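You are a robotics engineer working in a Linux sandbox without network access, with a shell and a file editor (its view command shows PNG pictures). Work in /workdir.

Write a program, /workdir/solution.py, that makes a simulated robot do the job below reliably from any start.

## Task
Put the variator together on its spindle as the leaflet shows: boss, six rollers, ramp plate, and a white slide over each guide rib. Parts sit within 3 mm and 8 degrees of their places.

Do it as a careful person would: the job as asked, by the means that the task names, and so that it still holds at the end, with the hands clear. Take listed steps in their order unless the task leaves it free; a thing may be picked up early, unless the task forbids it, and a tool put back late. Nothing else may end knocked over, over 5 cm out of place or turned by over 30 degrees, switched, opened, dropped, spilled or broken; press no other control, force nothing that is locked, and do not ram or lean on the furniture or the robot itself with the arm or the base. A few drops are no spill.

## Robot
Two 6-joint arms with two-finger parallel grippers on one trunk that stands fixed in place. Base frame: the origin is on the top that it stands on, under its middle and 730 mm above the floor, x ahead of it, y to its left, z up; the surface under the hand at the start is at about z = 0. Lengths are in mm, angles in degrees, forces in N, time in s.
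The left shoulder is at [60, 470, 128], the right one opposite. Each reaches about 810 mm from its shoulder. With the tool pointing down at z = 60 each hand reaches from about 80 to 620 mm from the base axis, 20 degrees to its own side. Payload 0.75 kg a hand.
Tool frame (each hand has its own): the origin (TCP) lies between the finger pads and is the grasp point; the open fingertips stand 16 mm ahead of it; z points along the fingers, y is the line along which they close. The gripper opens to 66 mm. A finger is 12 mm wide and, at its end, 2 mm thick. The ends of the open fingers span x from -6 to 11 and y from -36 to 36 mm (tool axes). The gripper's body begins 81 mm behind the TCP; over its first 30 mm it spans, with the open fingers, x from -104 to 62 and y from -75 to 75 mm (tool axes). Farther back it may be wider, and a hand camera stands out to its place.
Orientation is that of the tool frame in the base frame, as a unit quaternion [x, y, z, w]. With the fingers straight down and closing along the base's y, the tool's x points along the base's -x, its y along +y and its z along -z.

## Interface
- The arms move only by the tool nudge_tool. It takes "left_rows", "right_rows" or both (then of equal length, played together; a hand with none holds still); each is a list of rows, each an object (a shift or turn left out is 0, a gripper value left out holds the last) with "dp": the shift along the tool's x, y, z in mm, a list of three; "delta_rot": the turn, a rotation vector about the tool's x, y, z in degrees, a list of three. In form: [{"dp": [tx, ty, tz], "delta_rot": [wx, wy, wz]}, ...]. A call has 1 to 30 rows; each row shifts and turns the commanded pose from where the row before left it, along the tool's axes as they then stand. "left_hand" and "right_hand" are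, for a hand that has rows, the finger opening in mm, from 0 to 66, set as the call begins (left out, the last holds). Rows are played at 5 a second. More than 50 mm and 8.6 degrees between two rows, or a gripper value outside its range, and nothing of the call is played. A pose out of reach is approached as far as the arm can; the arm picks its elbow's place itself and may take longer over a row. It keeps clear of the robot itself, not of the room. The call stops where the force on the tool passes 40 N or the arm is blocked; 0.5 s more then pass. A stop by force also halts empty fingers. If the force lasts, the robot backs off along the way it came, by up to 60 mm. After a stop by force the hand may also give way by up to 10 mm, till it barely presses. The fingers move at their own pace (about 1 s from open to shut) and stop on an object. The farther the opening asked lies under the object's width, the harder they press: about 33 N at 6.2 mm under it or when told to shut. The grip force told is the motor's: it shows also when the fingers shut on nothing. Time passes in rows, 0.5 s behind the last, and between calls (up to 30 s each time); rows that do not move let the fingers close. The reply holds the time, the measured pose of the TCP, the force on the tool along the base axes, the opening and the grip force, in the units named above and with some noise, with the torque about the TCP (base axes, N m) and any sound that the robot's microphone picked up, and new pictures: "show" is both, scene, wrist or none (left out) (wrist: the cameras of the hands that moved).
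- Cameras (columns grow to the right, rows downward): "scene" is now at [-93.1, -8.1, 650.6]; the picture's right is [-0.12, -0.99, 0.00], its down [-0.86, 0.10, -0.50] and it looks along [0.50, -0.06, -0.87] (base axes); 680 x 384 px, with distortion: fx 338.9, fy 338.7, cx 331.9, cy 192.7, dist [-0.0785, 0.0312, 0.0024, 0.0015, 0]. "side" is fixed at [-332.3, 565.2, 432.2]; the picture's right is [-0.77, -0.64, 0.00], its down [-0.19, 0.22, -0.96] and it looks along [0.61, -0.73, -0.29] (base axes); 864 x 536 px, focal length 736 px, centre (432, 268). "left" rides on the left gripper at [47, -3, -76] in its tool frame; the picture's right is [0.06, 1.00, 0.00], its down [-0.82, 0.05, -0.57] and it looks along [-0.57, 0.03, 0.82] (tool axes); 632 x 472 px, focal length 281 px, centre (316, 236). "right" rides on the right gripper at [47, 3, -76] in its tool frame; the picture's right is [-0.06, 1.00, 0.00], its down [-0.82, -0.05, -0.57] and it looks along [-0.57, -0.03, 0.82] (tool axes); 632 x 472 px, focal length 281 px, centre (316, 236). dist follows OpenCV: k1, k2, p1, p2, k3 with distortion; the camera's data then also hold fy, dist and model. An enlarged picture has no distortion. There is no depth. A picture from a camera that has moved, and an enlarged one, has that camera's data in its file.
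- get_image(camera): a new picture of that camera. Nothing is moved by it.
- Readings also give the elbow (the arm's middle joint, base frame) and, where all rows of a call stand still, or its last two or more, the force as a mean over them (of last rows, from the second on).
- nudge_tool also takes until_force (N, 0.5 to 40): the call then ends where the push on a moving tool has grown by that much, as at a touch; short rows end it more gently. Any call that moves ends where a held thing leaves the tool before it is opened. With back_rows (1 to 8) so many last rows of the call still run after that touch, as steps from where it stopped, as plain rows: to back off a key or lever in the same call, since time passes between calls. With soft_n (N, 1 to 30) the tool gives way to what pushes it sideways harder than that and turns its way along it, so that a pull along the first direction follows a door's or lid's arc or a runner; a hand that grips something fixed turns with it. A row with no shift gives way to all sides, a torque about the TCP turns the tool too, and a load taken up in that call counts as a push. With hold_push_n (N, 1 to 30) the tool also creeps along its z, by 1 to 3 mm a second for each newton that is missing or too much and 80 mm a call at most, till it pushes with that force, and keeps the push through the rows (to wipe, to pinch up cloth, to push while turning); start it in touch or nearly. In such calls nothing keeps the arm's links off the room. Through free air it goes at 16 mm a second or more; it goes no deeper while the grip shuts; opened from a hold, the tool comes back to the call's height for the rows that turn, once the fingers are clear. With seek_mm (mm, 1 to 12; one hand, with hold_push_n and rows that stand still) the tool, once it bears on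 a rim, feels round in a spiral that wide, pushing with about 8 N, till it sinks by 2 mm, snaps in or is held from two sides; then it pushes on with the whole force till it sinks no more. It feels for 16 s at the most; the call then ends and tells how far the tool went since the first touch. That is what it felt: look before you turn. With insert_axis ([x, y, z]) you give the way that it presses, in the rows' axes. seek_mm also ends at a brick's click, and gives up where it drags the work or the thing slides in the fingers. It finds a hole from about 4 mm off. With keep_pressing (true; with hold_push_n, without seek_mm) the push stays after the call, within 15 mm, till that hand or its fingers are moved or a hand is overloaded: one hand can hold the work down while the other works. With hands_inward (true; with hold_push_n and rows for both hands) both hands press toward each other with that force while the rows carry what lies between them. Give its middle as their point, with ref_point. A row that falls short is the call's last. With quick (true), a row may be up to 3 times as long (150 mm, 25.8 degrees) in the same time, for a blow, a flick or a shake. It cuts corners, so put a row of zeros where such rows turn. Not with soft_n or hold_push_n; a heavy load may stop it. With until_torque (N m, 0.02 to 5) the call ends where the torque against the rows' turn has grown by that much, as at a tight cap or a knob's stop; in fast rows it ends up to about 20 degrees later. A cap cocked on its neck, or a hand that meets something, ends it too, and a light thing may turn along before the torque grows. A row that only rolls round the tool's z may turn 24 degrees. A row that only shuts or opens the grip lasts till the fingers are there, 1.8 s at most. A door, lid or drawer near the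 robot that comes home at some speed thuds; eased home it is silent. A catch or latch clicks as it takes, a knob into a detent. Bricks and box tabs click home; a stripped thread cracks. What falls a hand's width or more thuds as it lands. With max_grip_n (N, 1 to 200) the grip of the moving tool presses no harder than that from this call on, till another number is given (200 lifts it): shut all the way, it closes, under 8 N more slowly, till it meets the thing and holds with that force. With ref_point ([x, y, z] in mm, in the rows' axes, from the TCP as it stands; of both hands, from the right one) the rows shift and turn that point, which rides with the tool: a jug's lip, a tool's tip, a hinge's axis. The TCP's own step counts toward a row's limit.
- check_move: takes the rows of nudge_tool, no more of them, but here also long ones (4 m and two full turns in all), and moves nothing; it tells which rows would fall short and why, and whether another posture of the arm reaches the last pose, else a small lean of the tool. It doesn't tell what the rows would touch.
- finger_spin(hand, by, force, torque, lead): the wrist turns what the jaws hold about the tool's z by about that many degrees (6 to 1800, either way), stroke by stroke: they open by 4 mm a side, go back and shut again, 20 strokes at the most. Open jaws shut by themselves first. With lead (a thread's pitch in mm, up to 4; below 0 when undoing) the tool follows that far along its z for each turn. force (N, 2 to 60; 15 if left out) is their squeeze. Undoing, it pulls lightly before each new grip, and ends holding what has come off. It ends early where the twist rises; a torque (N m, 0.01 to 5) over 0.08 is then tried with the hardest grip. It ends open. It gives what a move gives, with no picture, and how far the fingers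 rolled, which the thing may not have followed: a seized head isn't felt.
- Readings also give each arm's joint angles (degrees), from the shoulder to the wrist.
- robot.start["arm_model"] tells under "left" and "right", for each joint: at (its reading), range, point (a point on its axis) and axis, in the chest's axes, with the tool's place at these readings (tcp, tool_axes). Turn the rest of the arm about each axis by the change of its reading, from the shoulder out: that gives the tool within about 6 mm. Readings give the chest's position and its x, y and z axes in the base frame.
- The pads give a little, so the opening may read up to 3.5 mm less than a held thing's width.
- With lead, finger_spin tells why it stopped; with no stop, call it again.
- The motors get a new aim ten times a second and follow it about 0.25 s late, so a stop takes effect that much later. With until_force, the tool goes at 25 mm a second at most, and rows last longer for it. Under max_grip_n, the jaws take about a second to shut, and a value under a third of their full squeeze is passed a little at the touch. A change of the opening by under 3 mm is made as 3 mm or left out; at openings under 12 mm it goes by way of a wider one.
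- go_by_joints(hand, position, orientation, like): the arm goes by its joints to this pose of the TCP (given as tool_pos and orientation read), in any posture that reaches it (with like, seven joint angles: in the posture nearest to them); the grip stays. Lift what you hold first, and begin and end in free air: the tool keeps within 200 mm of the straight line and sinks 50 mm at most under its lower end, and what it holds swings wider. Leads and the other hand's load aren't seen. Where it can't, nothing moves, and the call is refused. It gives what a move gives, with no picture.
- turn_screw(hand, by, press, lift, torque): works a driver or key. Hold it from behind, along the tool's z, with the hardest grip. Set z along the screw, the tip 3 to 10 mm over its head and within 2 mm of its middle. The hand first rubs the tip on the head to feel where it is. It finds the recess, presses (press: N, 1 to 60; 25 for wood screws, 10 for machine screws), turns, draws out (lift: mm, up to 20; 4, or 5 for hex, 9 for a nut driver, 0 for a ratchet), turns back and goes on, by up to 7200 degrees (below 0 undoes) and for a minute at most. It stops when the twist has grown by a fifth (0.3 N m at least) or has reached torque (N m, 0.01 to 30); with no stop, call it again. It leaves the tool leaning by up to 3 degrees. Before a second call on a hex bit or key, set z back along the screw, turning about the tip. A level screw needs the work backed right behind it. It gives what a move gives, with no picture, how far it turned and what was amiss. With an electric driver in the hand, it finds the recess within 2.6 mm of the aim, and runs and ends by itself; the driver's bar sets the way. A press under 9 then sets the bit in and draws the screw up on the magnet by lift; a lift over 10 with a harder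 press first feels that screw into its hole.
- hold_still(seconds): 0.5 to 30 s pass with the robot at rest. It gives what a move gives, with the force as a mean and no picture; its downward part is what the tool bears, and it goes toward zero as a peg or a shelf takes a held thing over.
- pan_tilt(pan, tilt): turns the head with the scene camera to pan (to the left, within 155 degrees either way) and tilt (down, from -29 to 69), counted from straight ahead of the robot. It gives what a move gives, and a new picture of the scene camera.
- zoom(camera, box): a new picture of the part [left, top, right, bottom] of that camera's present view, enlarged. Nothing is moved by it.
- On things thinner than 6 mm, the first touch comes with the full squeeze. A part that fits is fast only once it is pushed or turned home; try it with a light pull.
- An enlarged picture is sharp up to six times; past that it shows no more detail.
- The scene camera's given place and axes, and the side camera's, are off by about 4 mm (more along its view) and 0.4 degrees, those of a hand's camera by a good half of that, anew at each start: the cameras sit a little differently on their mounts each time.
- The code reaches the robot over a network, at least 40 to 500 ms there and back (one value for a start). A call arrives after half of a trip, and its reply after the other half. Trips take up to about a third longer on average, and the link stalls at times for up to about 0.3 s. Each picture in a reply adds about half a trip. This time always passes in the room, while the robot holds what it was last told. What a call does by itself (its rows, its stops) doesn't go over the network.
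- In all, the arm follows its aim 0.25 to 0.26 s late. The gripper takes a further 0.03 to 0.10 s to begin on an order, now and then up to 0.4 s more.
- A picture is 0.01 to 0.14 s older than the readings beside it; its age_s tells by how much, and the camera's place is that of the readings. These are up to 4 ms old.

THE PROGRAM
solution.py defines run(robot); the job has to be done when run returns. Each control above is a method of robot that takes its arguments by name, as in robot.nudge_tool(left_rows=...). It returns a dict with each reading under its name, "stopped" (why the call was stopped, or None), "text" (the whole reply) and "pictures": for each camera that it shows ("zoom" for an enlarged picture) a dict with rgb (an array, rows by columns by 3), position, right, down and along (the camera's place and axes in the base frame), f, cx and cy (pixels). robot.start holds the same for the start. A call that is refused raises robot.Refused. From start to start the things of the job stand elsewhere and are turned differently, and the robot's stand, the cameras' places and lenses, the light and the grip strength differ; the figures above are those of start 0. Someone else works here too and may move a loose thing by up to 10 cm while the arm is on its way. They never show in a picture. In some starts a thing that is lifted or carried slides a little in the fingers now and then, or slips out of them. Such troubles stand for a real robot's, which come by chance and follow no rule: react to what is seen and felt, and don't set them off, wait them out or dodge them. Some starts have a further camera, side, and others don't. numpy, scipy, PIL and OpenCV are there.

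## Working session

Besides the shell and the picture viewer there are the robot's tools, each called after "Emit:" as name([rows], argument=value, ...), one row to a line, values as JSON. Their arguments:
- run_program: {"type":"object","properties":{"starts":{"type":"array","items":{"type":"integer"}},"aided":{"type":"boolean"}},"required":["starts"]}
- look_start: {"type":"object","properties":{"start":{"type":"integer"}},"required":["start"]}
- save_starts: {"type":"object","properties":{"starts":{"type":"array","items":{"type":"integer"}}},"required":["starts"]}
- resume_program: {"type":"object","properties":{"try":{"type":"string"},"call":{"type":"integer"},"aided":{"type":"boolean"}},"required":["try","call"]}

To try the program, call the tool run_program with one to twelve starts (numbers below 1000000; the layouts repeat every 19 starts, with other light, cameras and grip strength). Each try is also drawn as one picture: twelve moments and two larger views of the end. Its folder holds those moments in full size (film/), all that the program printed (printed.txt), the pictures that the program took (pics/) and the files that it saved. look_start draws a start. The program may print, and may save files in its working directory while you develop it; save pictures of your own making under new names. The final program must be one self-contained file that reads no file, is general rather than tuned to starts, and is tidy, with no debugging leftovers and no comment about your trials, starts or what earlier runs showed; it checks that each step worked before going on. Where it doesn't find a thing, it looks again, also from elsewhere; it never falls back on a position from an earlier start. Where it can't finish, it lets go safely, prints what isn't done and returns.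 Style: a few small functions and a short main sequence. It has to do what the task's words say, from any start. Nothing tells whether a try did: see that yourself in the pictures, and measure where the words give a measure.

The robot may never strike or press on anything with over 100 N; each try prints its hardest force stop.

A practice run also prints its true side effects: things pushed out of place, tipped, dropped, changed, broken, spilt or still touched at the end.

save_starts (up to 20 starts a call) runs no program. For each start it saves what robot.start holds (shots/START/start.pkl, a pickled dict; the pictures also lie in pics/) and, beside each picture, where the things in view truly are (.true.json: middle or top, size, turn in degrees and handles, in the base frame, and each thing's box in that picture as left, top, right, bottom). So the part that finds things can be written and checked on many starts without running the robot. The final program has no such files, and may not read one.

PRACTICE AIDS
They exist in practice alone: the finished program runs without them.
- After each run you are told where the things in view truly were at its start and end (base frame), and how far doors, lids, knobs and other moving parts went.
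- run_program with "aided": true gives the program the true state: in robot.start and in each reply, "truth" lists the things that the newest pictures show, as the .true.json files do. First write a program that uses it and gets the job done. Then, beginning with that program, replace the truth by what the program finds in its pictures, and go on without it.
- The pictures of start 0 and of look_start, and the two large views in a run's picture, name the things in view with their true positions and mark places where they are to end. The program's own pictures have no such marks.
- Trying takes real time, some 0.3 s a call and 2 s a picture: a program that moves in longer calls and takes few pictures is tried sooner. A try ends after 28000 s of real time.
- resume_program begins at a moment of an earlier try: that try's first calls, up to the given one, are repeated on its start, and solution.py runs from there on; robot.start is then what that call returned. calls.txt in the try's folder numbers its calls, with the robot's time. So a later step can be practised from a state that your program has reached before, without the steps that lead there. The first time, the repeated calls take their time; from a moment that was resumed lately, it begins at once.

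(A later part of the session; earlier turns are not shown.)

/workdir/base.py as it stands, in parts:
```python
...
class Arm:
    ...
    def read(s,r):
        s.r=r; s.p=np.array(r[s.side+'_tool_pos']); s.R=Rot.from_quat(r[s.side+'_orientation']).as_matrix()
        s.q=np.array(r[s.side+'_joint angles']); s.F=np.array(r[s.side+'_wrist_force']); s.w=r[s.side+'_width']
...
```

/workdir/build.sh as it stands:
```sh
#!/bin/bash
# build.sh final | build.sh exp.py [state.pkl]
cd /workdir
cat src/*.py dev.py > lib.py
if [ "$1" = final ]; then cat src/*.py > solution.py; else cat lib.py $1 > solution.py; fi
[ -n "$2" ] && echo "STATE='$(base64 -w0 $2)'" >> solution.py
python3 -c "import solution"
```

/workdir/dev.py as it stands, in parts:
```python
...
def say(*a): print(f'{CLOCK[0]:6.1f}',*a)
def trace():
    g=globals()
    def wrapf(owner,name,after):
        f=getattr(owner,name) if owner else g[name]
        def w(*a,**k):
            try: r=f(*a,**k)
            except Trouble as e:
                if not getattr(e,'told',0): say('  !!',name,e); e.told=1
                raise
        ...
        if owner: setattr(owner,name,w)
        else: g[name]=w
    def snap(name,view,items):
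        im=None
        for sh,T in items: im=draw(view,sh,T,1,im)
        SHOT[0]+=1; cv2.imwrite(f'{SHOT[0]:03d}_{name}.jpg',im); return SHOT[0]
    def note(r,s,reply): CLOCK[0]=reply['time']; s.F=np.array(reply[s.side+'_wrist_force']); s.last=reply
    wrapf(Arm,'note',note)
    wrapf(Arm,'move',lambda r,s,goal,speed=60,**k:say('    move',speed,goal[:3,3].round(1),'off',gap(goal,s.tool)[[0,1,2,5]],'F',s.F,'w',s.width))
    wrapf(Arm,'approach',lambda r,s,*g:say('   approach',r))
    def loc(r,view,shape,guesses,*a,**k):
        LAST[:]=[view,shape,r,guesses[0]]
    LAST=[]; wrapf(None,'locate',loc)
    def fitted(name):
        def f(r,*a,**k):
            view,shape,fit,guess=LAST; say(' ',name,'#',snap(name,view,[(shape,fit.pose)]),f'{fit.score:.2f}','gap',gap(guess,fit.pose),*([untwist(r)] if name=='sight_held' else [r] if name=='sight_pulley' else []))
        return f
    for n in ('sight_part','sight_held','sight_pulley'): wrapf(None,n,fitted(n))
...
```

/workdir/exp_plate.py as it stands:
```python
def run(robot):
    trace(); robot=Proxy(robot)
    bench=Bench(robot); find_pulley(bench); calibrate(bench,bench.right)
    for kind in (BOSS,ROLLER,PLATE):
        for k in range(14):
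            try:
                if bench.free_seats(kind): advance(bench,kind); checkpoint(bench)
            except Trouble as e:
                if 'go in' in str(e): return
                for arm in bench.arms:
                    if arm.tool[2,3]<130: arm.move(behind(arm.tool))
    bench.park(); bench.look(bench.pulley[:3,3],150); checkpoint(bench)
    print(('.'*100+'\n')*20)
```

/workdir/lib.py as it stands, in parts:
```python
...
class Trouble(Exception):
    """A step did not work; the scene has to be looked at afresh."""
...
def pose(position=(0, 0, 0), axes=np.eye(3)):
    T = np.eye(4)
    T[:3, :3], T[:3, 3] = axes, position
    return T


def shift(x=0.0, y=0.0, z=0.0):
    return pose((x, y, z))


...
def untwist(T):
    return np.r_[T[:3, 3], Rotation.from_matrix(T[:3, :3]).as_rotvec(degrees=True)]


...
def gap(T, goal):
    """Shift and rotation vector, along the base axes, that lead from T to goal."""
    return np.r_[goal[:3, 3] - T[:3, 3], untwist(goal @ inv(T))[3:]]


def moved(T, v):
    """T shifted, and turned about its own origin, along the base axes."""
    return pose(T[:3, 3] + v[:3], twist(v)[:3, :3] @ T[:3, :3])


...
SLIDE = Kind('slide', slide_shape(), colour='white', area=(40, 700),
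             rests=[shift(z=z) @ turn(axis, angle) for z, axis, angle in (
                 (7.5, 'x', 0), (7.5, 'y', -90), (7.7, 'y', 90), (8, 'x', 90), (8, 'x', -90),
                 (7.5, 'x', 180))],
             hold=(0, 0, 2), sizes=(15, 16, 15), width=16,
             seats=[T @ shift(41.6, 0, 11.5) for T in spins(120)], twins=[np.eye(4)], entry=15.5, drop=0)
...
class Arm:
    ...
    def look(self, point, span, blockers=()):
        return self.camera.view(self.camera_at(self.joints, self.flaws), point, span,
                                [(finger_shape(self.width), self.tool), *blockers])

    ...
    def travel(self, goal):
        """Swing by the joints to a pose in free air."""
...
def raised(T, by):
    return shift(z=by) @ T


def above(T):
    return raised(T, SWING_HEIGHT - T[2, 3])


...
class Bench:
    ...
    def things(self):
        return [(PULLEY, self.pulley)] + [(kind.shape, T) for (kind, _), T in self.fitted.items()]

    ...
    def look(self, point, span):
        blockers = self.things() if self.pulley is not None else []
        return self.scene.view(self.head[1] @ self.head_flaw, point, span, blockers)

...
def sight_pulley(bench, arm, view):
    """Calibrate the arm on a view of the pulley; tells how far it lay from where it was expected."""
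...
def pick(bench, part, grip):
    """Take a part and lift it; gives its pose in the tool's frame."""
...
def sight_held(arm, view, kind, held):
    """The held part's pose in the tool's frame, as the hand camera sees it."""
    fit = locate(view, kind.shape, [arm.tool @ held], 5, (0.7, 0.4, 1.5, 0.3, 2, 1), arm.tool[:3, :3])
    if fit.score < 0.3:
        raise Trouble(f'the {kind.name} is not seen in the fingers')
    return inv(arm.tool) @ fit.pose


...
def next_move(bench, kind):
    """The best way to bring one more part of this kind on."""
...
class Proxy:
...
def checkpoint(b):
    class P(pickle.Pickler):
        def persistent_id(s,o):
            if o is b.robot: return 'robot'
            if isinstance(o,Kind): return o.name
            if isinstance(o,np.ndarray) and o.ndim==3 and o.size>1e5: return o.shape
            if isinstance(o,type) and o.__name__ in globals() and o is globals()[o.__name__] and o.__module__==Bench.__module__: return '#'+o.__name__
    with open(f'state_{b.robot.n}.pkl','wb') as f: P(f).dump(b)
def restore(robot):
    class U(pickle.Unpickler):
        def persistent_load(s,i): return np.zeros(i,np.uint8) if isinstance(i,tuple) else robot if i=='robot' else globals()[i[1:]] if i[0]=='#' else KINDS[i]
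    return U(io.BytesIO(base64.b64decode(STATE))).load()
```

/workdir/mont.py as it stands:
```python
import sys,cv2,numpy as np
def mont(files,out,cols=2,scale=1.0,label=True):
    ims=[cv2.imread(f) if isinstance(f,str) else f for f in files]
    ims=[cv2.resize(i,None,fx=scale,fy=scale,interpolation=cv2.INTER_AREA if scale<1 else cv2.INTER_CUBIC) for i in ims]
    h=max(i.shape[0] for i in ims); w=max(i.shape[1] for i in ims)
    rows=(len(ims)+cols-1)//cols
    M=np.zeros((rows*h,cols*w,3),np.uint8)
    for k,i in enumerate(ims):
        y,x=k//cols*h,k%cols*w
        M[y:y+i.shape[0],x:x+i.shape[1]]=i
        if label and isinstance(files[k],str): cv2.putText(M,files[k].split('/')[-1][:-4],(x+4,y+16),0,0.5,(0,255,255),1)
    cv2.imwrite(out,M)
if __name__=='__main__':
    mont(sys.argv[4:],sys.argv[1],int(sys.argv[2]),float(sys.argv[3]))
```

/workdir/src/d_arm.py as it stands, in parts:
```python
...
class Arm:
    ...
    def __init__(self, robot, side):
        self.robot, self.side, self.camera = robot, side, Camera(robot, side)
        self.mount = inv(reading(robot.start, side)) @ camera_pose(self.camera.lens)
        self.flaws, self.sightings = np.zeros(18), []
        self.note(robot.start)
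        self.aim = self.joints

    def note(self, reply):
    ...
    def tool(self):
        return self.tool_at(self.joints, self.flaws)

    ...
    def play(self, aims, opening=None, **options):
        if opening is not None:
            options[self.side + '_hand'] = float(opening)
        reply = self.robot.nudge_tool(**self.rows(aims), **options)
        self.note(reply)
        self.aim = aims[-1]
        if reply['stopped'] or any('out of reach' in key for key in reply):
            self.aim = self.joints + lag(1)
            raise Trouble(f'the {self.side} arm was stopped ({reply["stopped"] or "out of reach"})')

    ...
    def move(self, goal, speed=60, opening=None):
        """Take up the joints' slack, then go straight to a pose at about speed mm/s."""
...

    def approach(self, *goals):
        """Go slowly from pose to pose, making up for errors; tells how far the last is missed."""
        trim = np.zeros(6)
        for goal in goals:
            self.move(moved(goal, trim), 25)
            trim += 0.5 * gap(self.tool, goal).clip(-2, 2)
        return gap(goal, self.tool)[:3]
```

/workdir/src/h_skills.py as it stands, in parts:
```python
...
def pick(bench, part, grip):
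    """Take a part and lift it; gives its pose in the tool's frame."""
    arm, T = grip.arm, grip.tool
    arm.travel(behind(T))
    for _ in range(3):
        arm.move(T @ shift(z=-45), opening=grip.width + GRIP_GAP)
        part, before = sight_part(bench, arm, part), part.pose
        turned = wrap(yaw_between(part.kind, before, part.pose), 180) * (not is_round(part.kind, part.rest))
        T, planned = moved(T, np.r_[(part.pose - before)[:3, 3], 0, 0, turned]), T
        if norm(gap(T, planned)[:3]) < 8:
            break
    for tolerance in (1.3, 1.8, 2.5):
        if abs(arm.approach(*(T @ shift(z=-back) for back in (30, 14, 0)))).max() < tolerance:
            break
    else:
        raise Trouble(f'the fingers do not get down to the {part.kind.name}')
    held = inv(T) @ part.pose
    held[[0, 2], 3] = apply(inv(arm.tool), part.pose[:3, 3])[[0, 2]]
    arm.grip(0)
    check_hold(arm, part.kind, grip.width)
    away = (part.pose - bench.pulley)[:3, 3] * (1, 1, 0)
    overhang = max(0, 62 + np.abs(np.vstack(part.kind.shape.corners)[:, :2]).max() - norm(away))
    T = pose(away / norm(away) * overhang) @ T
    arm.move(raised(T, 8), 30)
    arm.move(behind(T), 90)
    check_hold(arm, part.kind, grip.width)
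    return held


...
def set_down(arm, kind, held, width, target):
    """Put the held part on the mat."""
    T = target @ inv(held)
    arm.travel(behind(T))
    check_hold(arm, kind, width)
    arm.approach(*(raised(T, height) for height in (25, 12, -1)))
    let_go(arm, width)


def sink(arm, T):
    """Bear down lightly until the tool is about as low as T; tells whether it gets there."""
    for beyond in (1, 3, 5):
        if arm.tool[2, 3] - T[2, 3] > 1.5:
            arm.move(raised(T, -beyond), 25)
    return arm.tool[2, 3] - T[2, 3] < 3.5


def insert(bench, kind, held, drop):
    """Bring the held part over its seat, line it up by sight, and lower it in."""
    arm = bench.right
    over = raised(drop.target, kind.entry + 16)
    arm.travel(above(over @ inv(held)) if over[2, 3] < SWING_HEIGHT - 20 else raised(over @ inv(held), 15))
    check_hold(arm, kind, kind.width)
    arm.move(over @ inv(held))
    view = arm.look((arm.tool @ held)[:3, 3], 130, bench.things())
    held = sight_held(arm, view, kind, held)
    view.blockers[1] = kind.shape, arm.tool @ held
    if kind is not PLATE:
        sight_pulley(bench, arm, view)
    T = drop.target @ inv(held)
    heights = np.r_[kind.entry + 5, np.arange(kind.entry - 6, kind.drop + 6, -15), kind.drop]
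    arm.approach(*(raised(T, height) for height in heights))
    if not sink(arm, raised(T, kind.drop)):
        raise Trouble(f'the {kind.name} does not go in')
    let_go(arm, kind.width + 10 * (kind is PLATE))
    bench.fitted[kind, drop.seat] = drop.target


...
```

Emit:
resume_program(try="024_start29", call=67)

```text
start 29: the program ran to its end; ended at 113 s after 8 calls; force stops 0; side effects: none; picture: runs/025_start29/film.png
truly, at the start (base frame, mm): variator boss middle [180.0, -128.0, 19.0], turned -97.0 degrees; ramp plate middle [441.0, -357.0, 7.0], turned 107.0 degrees; roller weight middle [322.0, 31.0, 9.0], turned -162.0 degrees; roller weight middle [482.0, -162.0, 9.0], turned -14.0 degrees; roller weight middle [480.0, 15.0, 9.0], turned 100.0 degrees; roller weight middle [240.0, 8.0, 9.0], turned -124.0 degrees; roller weight middle [181.0, 51.0, 9.0], turned 45.0 degrees; roller weight middle [487.0, -71.0, 9.0], turned -17.0 degrees; plate slide middle [205.0, -89.0, 8.0], turned -119.0 degrees; plate slide middle [439.0, -37.0, 8.0], turned -3.0 degrees; plate slide middle [407.0, -26.0, 8.0], turned 90.0 degrees; new float middle [272.0, 135.0, 11.0], turned -90.0 degrees; cracked float middle [427.0, 230.0, 11.0], turned -90.0 degrees; roller holder middle [292.0, -245.0, 5.0], turned -90.0 degrees; leaflet middle [621.0, -190.0, 133.0], turned -90.0 degrees; leaflet middle [621.0, 260.0, 133.0], turned -90.0 degrees
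truly, at the end (base frame, mm): variator boss middle [337.0, -70.0, 39.0], turned 121.0 degrees; ramp plate middle [441.0, -357.0, 7.0], turned 107.0 degrees; roller weight middle [322.0, 31.0, 9.0], turned -162.0 degrees; roller weight middle [482.0, -162.0, 9.0], turned -14.0 degrees; roller weight middle [480.0, 15.0, 9.0], turned 100.0 degrees; roller weight middle [363.0, -56.0, 54.0], turned -121.0 degrees; roller weight middle [181.0, 51.0, 9.0], turned 45.0 degrees; roller weight middle [487.0, -71.0, 9.0], turned -17.0 degrees; plate slide middle [205.0, -89.0, 8.0], turned -119.0 degrees; plate slide middle [439.0, -37.0, 8.0], turned -3.0 degrees; plate slide middle [407.0, -26.0, 8.0], turned 90.0 degrees; roller holder middle [292.0, -245.0, 5.0], turned -90.0 degrees; new float middle [272.0, 135.0, 11.0], turned -90.0 degrees; float bowl middle [282.0, 430.0, 22.0], turned -90.0 degrees; jet baffle middle [267.0, 360.0, 5.0], turned -90.0 degrees; bowl nut middle [327.0, 365.0, 7.0], turned -90.0 degrees
105.1 [ 8.9  -7.54  0.19  0.75  0.3  -0.86] [7.1, 15.4, 4.6] None [("right joints allow a turn about the tool's z of", [180.0, -170.0]), ('the right tool went since the first touch', [8.9, -7.5, 0.2])]
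106.6 [ 8.91 -7.55  0.18  0.81  0.21 -0.97] [8.3, 15.9, 2.2] None [("right joints allow a turn about the tool's z of", [180.0, -170.0])]
107.8 [11.12 -9.26  0.26  0.92  0.19 -1.75] [7.4, 16.1, 2.5] None [("right joints allow a turn about the tool's z of", [180.0, -170.0])]
108.8 [11.12 -9.36  0.36  0.93  0.22 -1.9 ] [8.4, 16.7, -2.7] None [("right joints allow a turn about the tool's z of", [180.0, -170.0])]
109.7 [ 10.68 -11.05   3.55   0.96   0.26  -2.24] [10.2, 18.2, -3.8] None [("right joints allow a turn about the tool's z of", [180.0, -170.0])]
110.7 [ 10.54 -13.02   7.03   0.86   0.22  -2.29] [9.2, 17.7, -2.9] None [("right joints allow a turn about the tool's z of", [180.0, -170.0])]
111.7 [ 10.3  -14.01   8.42   0.73   0.29  -2.49] [13.2, 21.9, -8.4] None [("right joints allow a turn about the tool's z of", [180.0, -170.0])]
112.6 [ 10.07 -14.77   9.73   0.58   0.63  -2.76] [12.1, 20.1, -10.3] None [("right joints allow a turn about the tool's z of", [180.0, -170.0])]
```

```bash
cd /workdir && python3 - <<'E'
p='src/d_arm.py'; s=open(p).read()
i=s.index('    def approach(self')
s=s[:i]+'''    def step(self, goal):
        """A slow move that makes up for the errors met since the last swing."""
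        self.move(moved(goal, self.trim), 25)
        return gap(goal, self.tool)

    def approach(self, goal, tolerances, along=(0, 0, -1)):
        """Come to a pose in free air, again and again till it is hit within the tolerances."""
        for attempt in range(5):
            for back in (25, 12, 0):
                T = pose(-back * np.array(along)) @ goal
                rising = T[2, 3] > self.tool[2, 3]
                off = self.step(T)
                self.trim -= 0.6 * off.clip(-2, 2) * [1, 1, 0.6, 0, 0, 1] * (not rising)
            if (abs(off[:3] @ goal[:3, :3]) < np.multiply(tolerances, 1 + attempt / 4)).all():
                return True
        return False
'''
s=s.replace("        self.aim = self.joints\n","        self.aim, self.trim = self.joints, np.zeros(6)\n")
s=s.replace("        self.aim = aim\n","        self.aim, self.trim = aim, np.zeros(6)\n")
open(p,'w').write(s)
p='src/h_skills.py'; s=open(p).read()
i=s.index("    for tolerance in (1.3"); j=s.index("        raise Trouble(f'the fingers do not get down")
s=s[:i]+"    if not arm.approach(T, (1.5, 1.5, 1.3), T[:3, 2]):\n"+s[j:]
s=s.replace("    arm.approach(*(raised(T, height) for height in (25, 12, -1)))\n","    arm.approach(raised(T, 10), (3, 3, 3))\n    sink(arm, T)\n")
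i=s.index("    heights = np.r_"); j=s.index("        raise Trouble(f'the {kind.name} does not go in')")
s=s[:i]+'''    for aside in (0, 0, 1, -1):
        arm.approach(raised(T, kind.entry + 3) @ shift(y=aside), (1, 0.6, 2.5))
        if sink(arm, raised(T, kind.drop) @ shift(y=aside)):
            break
    else:
'''+s[j:]
i=s.index("def sink("); j=s.index("def insert(")
s=s[:i]+'''def sink(arm, T):
    """Go down to T, bearing lightly on what is in the way; tells whether the tool gets there."""
    for height in np.arange(arm.tool[2, 3] - T[2, 3] - 14, 7, -14):
        if arm.step(raised(T, height))[2] > 5:
            return False
    for beyond in (0, 2, 4):
        height = arm.step(raised(T, -beyond))[2] - beyond
        if not 1.5 < height < 5.5:
            break
    return height < 3.5


'''+s[j:]
s=s.replace("kind.entry + 16)","kind.entry + 12)")
open(p,'w').write(s)
p='dev.py'; s=open(p).read()
s=s.replace("lambda r,s,*g:say('   approach',r)","lambda r,s,g,*a:say('   approach',r,gap(g,s.tool)[:3]@g[:3,:3])")
s=s.replace("def trace():","def trace(moves=False):").replace("    wrapf(Arm,'move',","    if moves: wrapf(Arm,'move',")
s=s.replace("    def loc(","    wrapf(None,'sink',lambda r,s,g:say('   sink',r,gap(g,s.tool)[:3],s.F))\n    def loc(")
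open(p,'w').write(s)
E
./build.sh exp_plate.py
```

```text
(no output)
```

Emit:
run_program(starts=[29])

```text
start 29: the program ran to its end; ended at 410 s after 284 calls; force stops 0; side effects: none; picture: runs/026_start29/film.png
truly, at the start (base frame, mm): variator boss middle [180.0, -128.0, 19.0], turned -97.0 degrees; ramp plate middle [441.0, -357.0, 7.0], turned 107.0 degrees; roller weight middle [322.0, 31.0, 9.0], turned -162.0 degrees; roller weight middle [482.0, -162.0, 9.0], turned -14.0 degrees; roller weight middle [480.0, 15.0, 9.0], turned 100.0 degrees; roller weight middle [240.0, 8.0, 9.0], turned -124.0 degrees; roller weight middle [181.0, 51.0, 9.0], turned 45.0 degrees; roller weight middle [487.0, -71.0, 9.0], turned -17.0 degrees; plate slide middle [205.0, -89.0, 8.0], turned -119.0 degrees; plate slide middle [439.0, -37.0, 8.0], turned -3.0 degrees; plate slide middle [407.0, -26.0, 8.0], turned 90.0 degrees; new float middle [272.0, 135.0, 11.0], turned -90.0 degrees; cracked float middle [427.0, 230.0, 11.0], turned -90.0 degrees; roller holder middle [292.0, -245.0, 5.0], turned -90.0 degrees; leaflet middle [621.0, -190.0, 133.0], turned -90.0 degrees; leaflet middle [621.0, 260.0, 133.0], turned -90.0 degrees
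truly, at the end (base frame, mm): variator boss middle [337.0, -70.0, 39.0], turned 114.0 degrees; ramp plate middle [337.0, -70.0, 65.0], turned -90.0 degrees; roller weight middle [363.0, -70.0, 43.0], turned 180.0 degrees; roller weight middle [349.0, -92.0, 43.0], turned 120.0 degrees; roller weight middle [325.0, -92.0, 43.0], turned -120.0 degrees; roller weight middle [349.0, -48.0, 43.0], turned -120.0 degrees; roller weight middle [324.0, -49.0, 43.0], turned 120.0 degrees; roller weight middle [312.0, -70.0, 43.0], turned -1.0 degrees; plate slide middle [205.0, -89.0, 8.0], turned -119.0 degrees; plate slide middle [439.0, -37.0, 8.0], turned -3.0 degrees; plate slide middle [407.0, -26.0, 8.0], turned 90.0 degrees; float bowl middle [282.0, 430.0, 22.0], turned -90.0 degrees; jet baffle middle [267.0, 360.0, 5.0], turned -90.0 degrees; bowl nut middle [327.0, 365.0, 7.0], turned -90.0 degrees; scrap tray middle [412.0, 370.0, 12.0], turned -90.0 degrees; roller holder middle [292.0, -245.0, 5.0], turned -90.0 degrees
.    0.] rest 0
 376.6 PLAN ramp plate [ 405. -397.    0.] rest 0 right yaw 15 lean 0 w 28 cost 1.1 -> seat 0 [331. -68.  58.] lean 0 cost 1.1
 380.8   sight_part # 35 0.76 gap [ 0.75 -0.2  -0.34 -0.13  0.11  0.19]
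 385.6    approach True [-0.27 -0.14  0.19]
 394.2   sight_held # 36 0.63 gap [ 0.04  0.13 -0.44 -0.04 -0.06 -0.03] [   3.59   -0.12   23.25 -128.92 -125.6     0.11]
 399.3    approach True [ 0.18 -0.4   1.52]
 402.0    sink True [-0.58 -0.27 -0.41] [0.5 1.8 6.1]
....................................................................................................
....................................................................................................
....................................................................................................
....................................................................................................
....................................................................................................
....................................................................................................
....................................................................................................
....................................................................................................
....................................................................................................
....................................................................................................
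....................................................................................................
....................................................................................................
....................................................................................................
....................................................................................................
....................................................................................................
....................................................................................................
....................................................................................................
....................................................................................................
....................................................................................................
....................................................................................................
```

```bash
cd /workdir && grep -E "approach|sink|!!" runs/026_start29/printed.txt | cut -c1-120; ls runs/026_start29/*.pkl; cat > exp.py <<'E'
def run(robot):
    trace(1); robot=Proxy(robot); bench=restore(robot); arm=bench.right
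    kind=SLIDE
    part,grip,drop=next_move(bench,kind)
    held=pick(bench,part,grip)
    over = raised(drop.target, kind.entry + 12)
    arm.travel(above(over @ inv(held)))
    arm.move(over @ inv(held))
    view = arm.look((arm.tool @ held)[:3, 3], 130, bench.things())
    held = sight_held(arm, view, kind, held)
    view.blockers[1] = kind.shape, arm.tool @ held
    sight_pulley(bench, arm, view)
    bench.x=held,drop.target; checkpoint(bench)
    def rel(): return untwist(inv(drop.target)@arm.tool@held)
    for aside in (0,.5,-.5,1,-1):
        T=drop.target@shift(-0.7,aside,0)@inv(held)
        arm.approach(raised(T,kind.entry+3),(0.7,0.4,2.5)); say('HOVER',rel())
        arm.look((arm.tool @ held)[:3, 3], 50)
        for h in (6,2,-1): arm.step(raised(T,h)); say('AT',rel())
        arm.look((arm.tool @ held)[:3, 3], 50)
        if rel()[2]<10: break
    checkpoint(bench)
E
./build.sh exp.py runs/026_start29/state_284.pkl
```

```text
  42.2    approach True [-0.16 -0.01 -0.1 ]
  56.2    approach True [-0.61  0.1   1.97]
  61.9    sink True [-0.04  0.44  0.67] [0.8 0.9 9.4]
  79.2    approach True [ 0.23 -0.58  0.36]
  93.2    approach True [-0.38 -0.54 -0.61]
  94.5    sink True [0.09 0.19 0.22] [ 1.3 -0.3  6.9]
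 112.0    approach True [-1.09  0.33  1.16]
 126.6    approach True [-1.    0.58  0.25]
 127.8    sink True [-0.31  0.08  0.04] [-0.3  0.5  6.1]
 151.9    approach True [-0.52 -0.38  0.03]
 173.6    approach True [-0.94 -0.29  1.26]
 174.8    sink True [ 0.44 -0.14 -0.17] [ 0.4 -0.9  5.9]
 192.3    approach True [-0.64  0.91  0.66]
 208.7    approach True [ 0.27 -0.51  0.98]
 209.9    sink True [ 0.17  0.03 -1.09] [0.6 0.8 3.4]
 233.2    approach True [0.33 1.03 0.88]
 253.0    approach True [ 0.58 -0.24 -0.34]
 254.1    sink True [0.19 0.1  0.27] [ 0.1 -0.1  8.5]
 306.0    approach True [-1.21 -1.64  1.01]
 319.9    approach True [0.29 0.44 1.52]
 321.1    sink True [-0.1   0.46 -0.19] [ 0.8 -0.6  4.3]
 338.3    approach True [ 0.2   0.54 -0.13]
 353.4    approach True [ 0.11 -0.47  1.18]
 354.6    sink True [-0.13 -0.48  0.07] [2.  0.8 2.3]
 370.5    approach True [-0.69 -0.79 -0.3 ]
 385.6    approach True [-0.27 -0.14  0.19]
 399.3    approach True [ 0.18 -0.4   1.52]
 402.0    sink True [-0.58 -0.27 -0.41] [0.5 1.8 6.1]
runs/026_start29/state_125.pkl
runs/026_start29/state_148.pkl
runs/026_start29/state_177.pkl
runs/026_start29/state_196.pkl
runs/026_start29/state_223.pkl
runs/026_start29/state_246.pkl
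runs/026_start29/state_282.pkl
runs/026_start29/state_284.pkl
runs/026_start29/state_50.pkl
runs/026_start29/state_73.pkl
runs/026_start29/state_96.pkl
```

Emit:
resume_program(try="026_start29", call=284)

```text
start 29: the program ran to its end; ended at 438 s after 23 calls; force stops 0; side effects: vario slide0 is still touched; picture: runs/027_start29/film.png
truly, at the start (base frame, mm): variator boss middle [180.0, -128.0, 19.0], turned -97.0 degrees; ramp plate middle [441.0, -357.0, 7.0], turned 107.0 degrees; roller weight middle [322.0, 31.0, 9.0], turned -162.0 degrees; roller weight middle [482.0, -162.0, 9.0], turned -14.0 degrees; roller weight middle [480.0, 15.0, 9.0], turned 100.0 degrees; roller weight middle [240.0, 8.0, 9.0], turned -124.0 degrees; roller weight middle [181.0, 51.0, 9.0], turned 45.0 degrees; roller weight middle [487.0, -71.0, 9.0], turned -17.0 degrees; plate slide middle [205.0, -89.0, 8.0], turned -119.0 degrees; plate slide middle [439.0, -37.0, 8.0], turned -3.0 degrees; plate slide middle [407.0, -26.0, 8.0], turned 90.0 degrees; new float middle [272.0, 135.0, 11.0], turned -90.0 degrees; cracked float middle [427.0, 230.0, 11.0], turned -90.0 degrees; roller holder middle [292.0, -245.0, 5.0], turned -90.0 degrees; leaflet middle [621.0, -190.0, 133.0], turned -90.0 degrees; leaflet middle [621.0, 260.0, 133.0], turned -90.0 degrees
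truly, at the end (base frame, mm): variator boss middle [337.0, -70.0, 39.0], turned 114.0 degrees; ramp plate middle [337.0, -70.0, 65.0], turned -90.0 degrees; roller weight middle [363.0, -70.0, 43.0], turned 180.0 degrees; roller weight middle [349.0, -92.0, 43.0], turned 120.0 degrees; roller weight middle [325.0, -92.0, 43.0], turned -120.0 degrees; roller weight middle [349.0, -48.0, 43.0], turned -120.0 degrees; roller weight middle [324.0, -49.0, 43.0], turned 120.0 degrees; roller weight middle [312.0, -70.0, 43.0], turned -1.0 degrees; plate slide middle [337.0, -111.0, 63.0], turned -89.0 degrees; plate slide middle [439.0, -37.0, 8.0], turned -3.0 degrees; plate slide middle [407.0, -26.0, 8.0], turned 90.0 degrees; roller holder middle [292.0, -245.0, 5.0], turned -90.0 degrees; float bowl middle [282.0, 430.0, 22.0], turned -90.0 degrees; new float middle [272.0, 135.0, 11.0], turned -90.0 degrees; jet baffle middle [267.0, 360.0, 5.0], turned -90.0 degrees; bowl nut middle [327.0, 365.0, 7.0], turned -90.0 degrees
   0.0   recognise slide 0.64 [200. -86.   8.] rest 0
   0.0 PLAN slide [200. -86.   8.] rest 0 right yaw 62 lean 0 w 16 cost 0.8 -> seat 2 [ 331. -110.   61.] lean 0 cost 3.6
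 416.0     move 60 [201.3 -83.6  70.5] off [-0.26  0.99  0.23  0.08] F [-0.6  1.5  1.8] w 24.5
 416.0   sight_part # 1 0.65 gap [ 0.29  0.07 -1.31  0.74 -0.53 -0.58]
 418.1     move 25 [201.3 -83.9  50.5] off [-0.43  0.62 -0.18  0.38] F [0.3 0.4 2.1] w 24.5
 419.4     move 25 [201.6 -84.3  37.6] off [ 0.37  0.91 -0.44  0.27] F [0.4 1.8 1.5] w 24.5
 420.8     move 25 [201.2 -84.6  25.7] off [ 0.46  0.64 -0.19  0.07] F [-0.1  1.3  1.9] w 24.5
 420.8    approach True [-0.11 -0.33 -0.01]
 423.7     move 30 [201.3 -83.9  33.5] off [ 0.55  0.4   2.8  -0.23] F [ 0.4  0.3 -3.4] w 14.8
 425.9     move 90 [201.3 -83.9 138. ] off [ 0.25 -0.05  2.81  0.24] F [-0.5  0.  -4. ] w 14.8
 428.8     move 60 [ 331.3 -106.1  106.5] off [ 0.34 -1.27  0.18 -0.3 ] F [0.6 1.3 2.5] w 14.8
 428.8   sight_held # 2 0.60 gap [ 0.03  0.59 -0.07  0.42  0.05 -0.46] [  2.87  -0.06  18.07 179.95   0.72   0.66]
 428.8   sight_pulley # 3 0.68 gap [ 0.19 -0.01 -1.16 -1.09  0.09 -0.19] 1.1809191672279513
 431.4     move 25 [ 331.2 -105.9  122.5] off [ 0.36 -0.98  1.82  0.03] F [ 0.7 -0.2 -2.8] w 14.8
 433.2     move 25 [ 331.2 -105.9  109.5] off [ 0.94 -0.05 -1.06  0.09] F [-0.3  0.3  2.4] w 14.8
 434.5     move 25 [ 330.7 -105.9   97.9] off [ 0.95 -0.47 -0.45  0.07] F [0.3 1.2 3.1] w 14.8
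 434.5    approach True [ 0.44 -0.38  0.07]
 434.5 HOVER [-0.29  0.48 18.43  0.28  0.09  0.02]
 436.0     move 25 [ 330.4 -105.6   85.5] off [ 0.73 -0.91 -1.38 -0.07] F [-1.  -1.3  1.2] w 14.8
 436.0 AT [ 0.02 -0.06  5.05  0.05 -0.33 -0.13]
 437.1     move 25 [ 330.4 -105.6   81.5] off [ 0.77  0.18  0.75 -0.17] F [2.9 2.6 0.6] w 14.8
 437.1 AT [-1.2   0.    3.15  0.14  0.07 -0.23]
 438.0     move 25 [ 330.4 -105.6   78.5] off [ 0.47 -0.22  2.15  0.15] F [1.2 0.8 2.4] w 14.8
 438.0 AT [-0.8  -0.27  1.55  0.14  0.08  0.08]
```

```bash
cd /workdir; ls runs/027_start29/ runs/027_start29/pics; python3 mont.py v/a.png 3 0.75 runs/027_start29/00[123]_*.jpg $(ls runs/027_start29/pics/*.png | tail -2)
```

```text
runs/027_start29/:
001_sight_part.jpg
002_sight_held.jpg
003_sight_pulley.jpg
calls.txt
film
film.png
pics
printed.txt
solution.py
state_15.pkl
state_23.pkl

runs/027_start29/pics:
326_zoom.json
326_zoom.png
327_zoom.json
327_zoom.png
328_zoom.json
328_zoom.png
332_zoom.json
332_zoom.png
342_zoom.json
342_zoom.png
346_zoom.json
346_zoom.png
350_zoom.json
350_zoom.png
```

View /workdir/v/a.png

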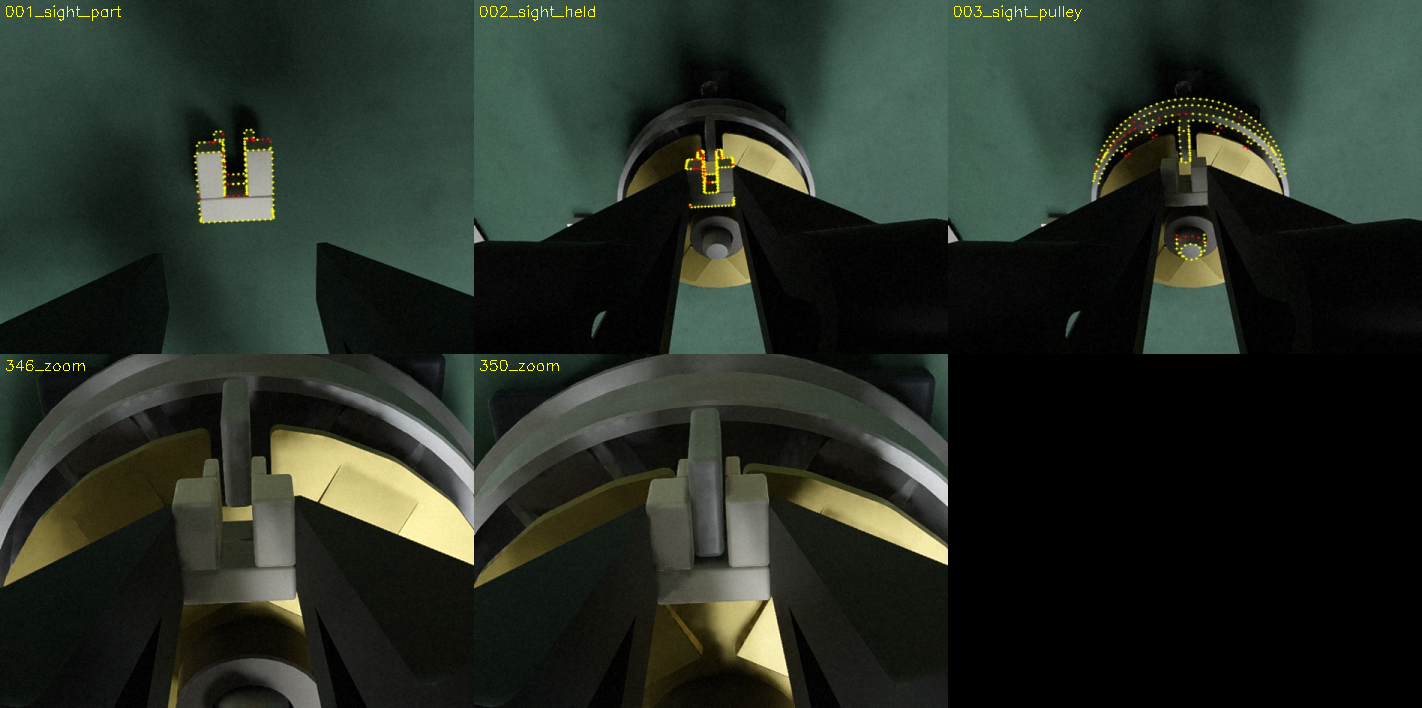

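```bash
cd /workdir && cat > exp.py <<'E'
def run(robot):
    robot=Proxy(robot); bench=restore(robot); arm=bench.right; kind=SLIDE
    held,target=bench.x; rng=np.random.default_rng(0)
    def rel(): return untwist(inv(target)@arm.tool@held)
    for x,y in [(-.3,a) for a in (0,.4,-.4,.8,-.8,1.2,-1.2,1.6,-1.6,0,.6,-.6)]+[(a,0) for a in (0,.5,1,1.5,-1,-1.5,-2,-3,-.3)]:
        T=target@shift(x,y,0)@inv(held)
        arm.approach(raised(T,kind.entry+3),(0.7,0.4,2.5)); out=[rel()[:3]]
        for h in (6,-1,-3):
            arm.step(raised(T,h)); out.append(rel()[:3])
            if rel()[2]>h+5: break
        print(x,y,*[o.round(1) for o in out],robot.hold_still(seconds=.5)['right_wrist_force'][2])
E
./build.sh exp.py runs/027_start29/state_15.pkl; grep -n . runs/027_start29/calls.txt | sed -n '1,3p;297,301p'
```

```text
1:1 1.7 s go_by_joints
2:2 3.7 s go_by_joints
3:3 5.1 s pan_tilt
297:297 427.2 s go_by_joints
298:298 428.8 s nudge_tool
299:299 428.8 s zoom
300:300 431.4 s nudge_tool
301:301 433.2 s nudge_tool
```

Emit:
resume_program(try="027_start29", call=299)

```text
start 29: the program ran to its end; ended at 765 s after 204 calls; force stops 0; side effects: vario slide0 is still touched; picture: runs/028_start29/film.png
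truly, at the start (base frame, mm): variator boss middle [180.0, -128.0, 19.0], turned -97.0 degrees; ramp plate middle [441.0, -357.0, 7.0], turned 107.0 degrees; roller weight middle [322.0, 31.0, 9.0], turned -162.0 degrees; roller weight middle [482.0, -162.0, 9.0], turned -14.0 degrees; roller weight middle [480.0, 15.0, 9.0], turned 100.0 degrees; roller weight middle [240.0, 8.0, 9.0], turned -124.0 degrees; roller weight middle [181.0, 51.0, 9.0], turned 45.0 degrees; roller weight middle [487.0, -71.0, 9.0], turned -17.0 degrees; plate slide middle [205.0, -89.0, 8.0], turned -119.0 degrees; plate slide middle [439.0, -37.0, 8.0], turned -3.0 degrees; plate slide middle [407.0, -26.0, 8.0], turned 90.0 degrees; new float middle [272.0, 135.0, 11.0], turned -90.0 degrees; cracked float middle [427.0, 230.0, 11.0], turned -90.0 degrees; roller holder middle [292.0, -245.0, 5.0], turned -90.0 degrees; leaflet middle [621.0, -190.0, 133.0], turned -90.0 degrees; leaflet middle [621.0, 260.0, 133.0], turned -90.0 degrees
truly, at the end (base frame, mm): ramp plate middle [337.0, -70.0, 67.0], turned -88.0 degrees; roller weight middle [324.0, -49.0, 43.0], turned 120.0 degrees; roller weight middle [312.0, -70.0, 43.0], turned -1.0 degrees; plate slide middle [337.0, -111.0, 65.0], turned -90.0 degrees; plate slide middle [439.0, -37.0, 8.0], turned -3.0 degrees; plate slide middle [407.0, -26.0, 8.0], turned 90.0 degrees; roller holder middle [292.0, -245.0, 5.0], turned -90.0 degrees; float bowl middle [282.0, 430.0, 22.0], turned -90.0 degrees; new float middle [272.0, 135.0, 11.0], turned -90.0 degrees; jet baffle middle [267.0, 360.0, 5.0], turned -90.0 degrees; bowl nut middle [327.0, 365.0, 7.0], turned -90.0 degrees; leaflet middle [621.0, -190.0, 133.0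], turned -90.0 degrees; scrap tray middle [412.0, 370.0, 12.0], turned -90.0 degrees; rocker carrier middle [395.0, 532.0, 21.0], turned -90.0 degrees; cracked float middle [427.0, 230.0, 11.0], turned -90.0 degrees; lapped cylinder head middle [341.0, 716.0, 76.0], turned -90.0 degrees
-0.3 0 [-1.2 -0.2 19.4] [-0.   0.4  6. ] [-0.1  0.4 -0.3] [-0.1  0.4 -0.5] 1.3
-0.3 0.4 [-0.3  0.3 19.3] [-0.5  0.4  7.2] [-0.5  0.1  0.2] [-0.8  0.2 -0.9] 1.8
-0.3 -0.4 [-0.6 -0.5 18.3] [-0.  -0.3  5.7] [ 0.3 -0.2  0.7] [-0.1  0.  -1.5] 3.5
-0.3 0.8 [-0.4  0.9 19.5] [-1.2  0.2  6.5] [-0.7  0.5 -0.1] [-1.   0.3 -1.3] 2.8
-0.3 -0.8 [-0.3 -0.4 19. ] [-0.5 -0.2  5.7] [-0.8 -0.2 -0.5] [-0.8 -0.2 -0.8] 1.5
-0.3 1.2 [ 0.1  1.6 18.5] [-1.6  0.4  6. ] [-1.3  0.3 -0.8] [-1.3  0.4 -1. ] 1.4
-0.3 -1.2 [-0.1 -1.7 18.9] [ 0.  -0.4  6.6] [-0.4 -0.3 -0.2] [-0.3 -0.3 -2.3] 3.8
-0.3 1.6 [-0.1  1.9 18.8] [-1.   0.2  6.7] [-1.   0.4 -0.6] [-1.6  0.4 -2.2] 4.8
-0.3 -1.6 [-0.5 -1.6 18.8] [ 0.2 -0.4  5.4] [ 0.  -0.4 -1.3] [-0.3 -0.3 -2.3] 2.6
-0.3 0 [-0.  -0.1 17.9] [ 0.2 -0.   5. ] [-0.7  0.3 -0.8] [-0.6  0.5 -1.9] 2.3
-0.3 0.6 [-0.5  0.6 16.2] [-0.7  0.4 10.5] [-0.7  0.1 -0.2] [-1.   0.6 -0.9] 0.8
-0.3 -0.6 [-0.1 -0.6 18.5] [-0.2 -0.2  6.4] [-0.  -0.3 -0.7] [-0.2 -0.1 -0.9] 0.6
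0 0 [-0.   0.1 18.9] [-0.9  0.2  5.2] [-0.8  0.3  0.9] [-1.1  0.3  0. ] 2.3
0.5 0 [ 0.7  0.3 18.3] [ 0.1 -0.2  5.4] [ 0.1 -0.   1.2] [-0.2  0.5 -2.1] 4.9
1 0 [ 0.6 -0.1 18.8] [0.3 0.1 7.1] [-0.3  0.4 -0.2] [-0.   0.1  0.1] -0.9
1.5 0 [ 1.2 -0.1 18. ] [ 0.1 -0.3  6.6] [ 0.2 -0.3  1.9] [ 0.3 -0.3  0.6] 0.1
-1 0 [-0.9  0.2 18.3] [-0.8 -0.1  6.3] [-1.4  0.  -0.7] [-1.4  0.  -0.8] 1.1
-1.5 0 [-0.8  0.1 17.8] [-1.5  0.4  6.2] [-1.4  0.2  1.1] [-1.8  0.4  0.2] 2.5
-2 0 [-1.8 -0.2 18.6] [-1.8 -0.1  6.3] [-2.1  0.   5.2] 13.0
-3 0 [-3.6  0.  19.4] [-3.7 -0.1  6.6] [-4.   0.1  5.3] 16.0
-0.3 0 [-0.3 -0.3 17.5] [-0.6 -0.1  8.1] [-1.3  0.6  7.1] 17.8
```

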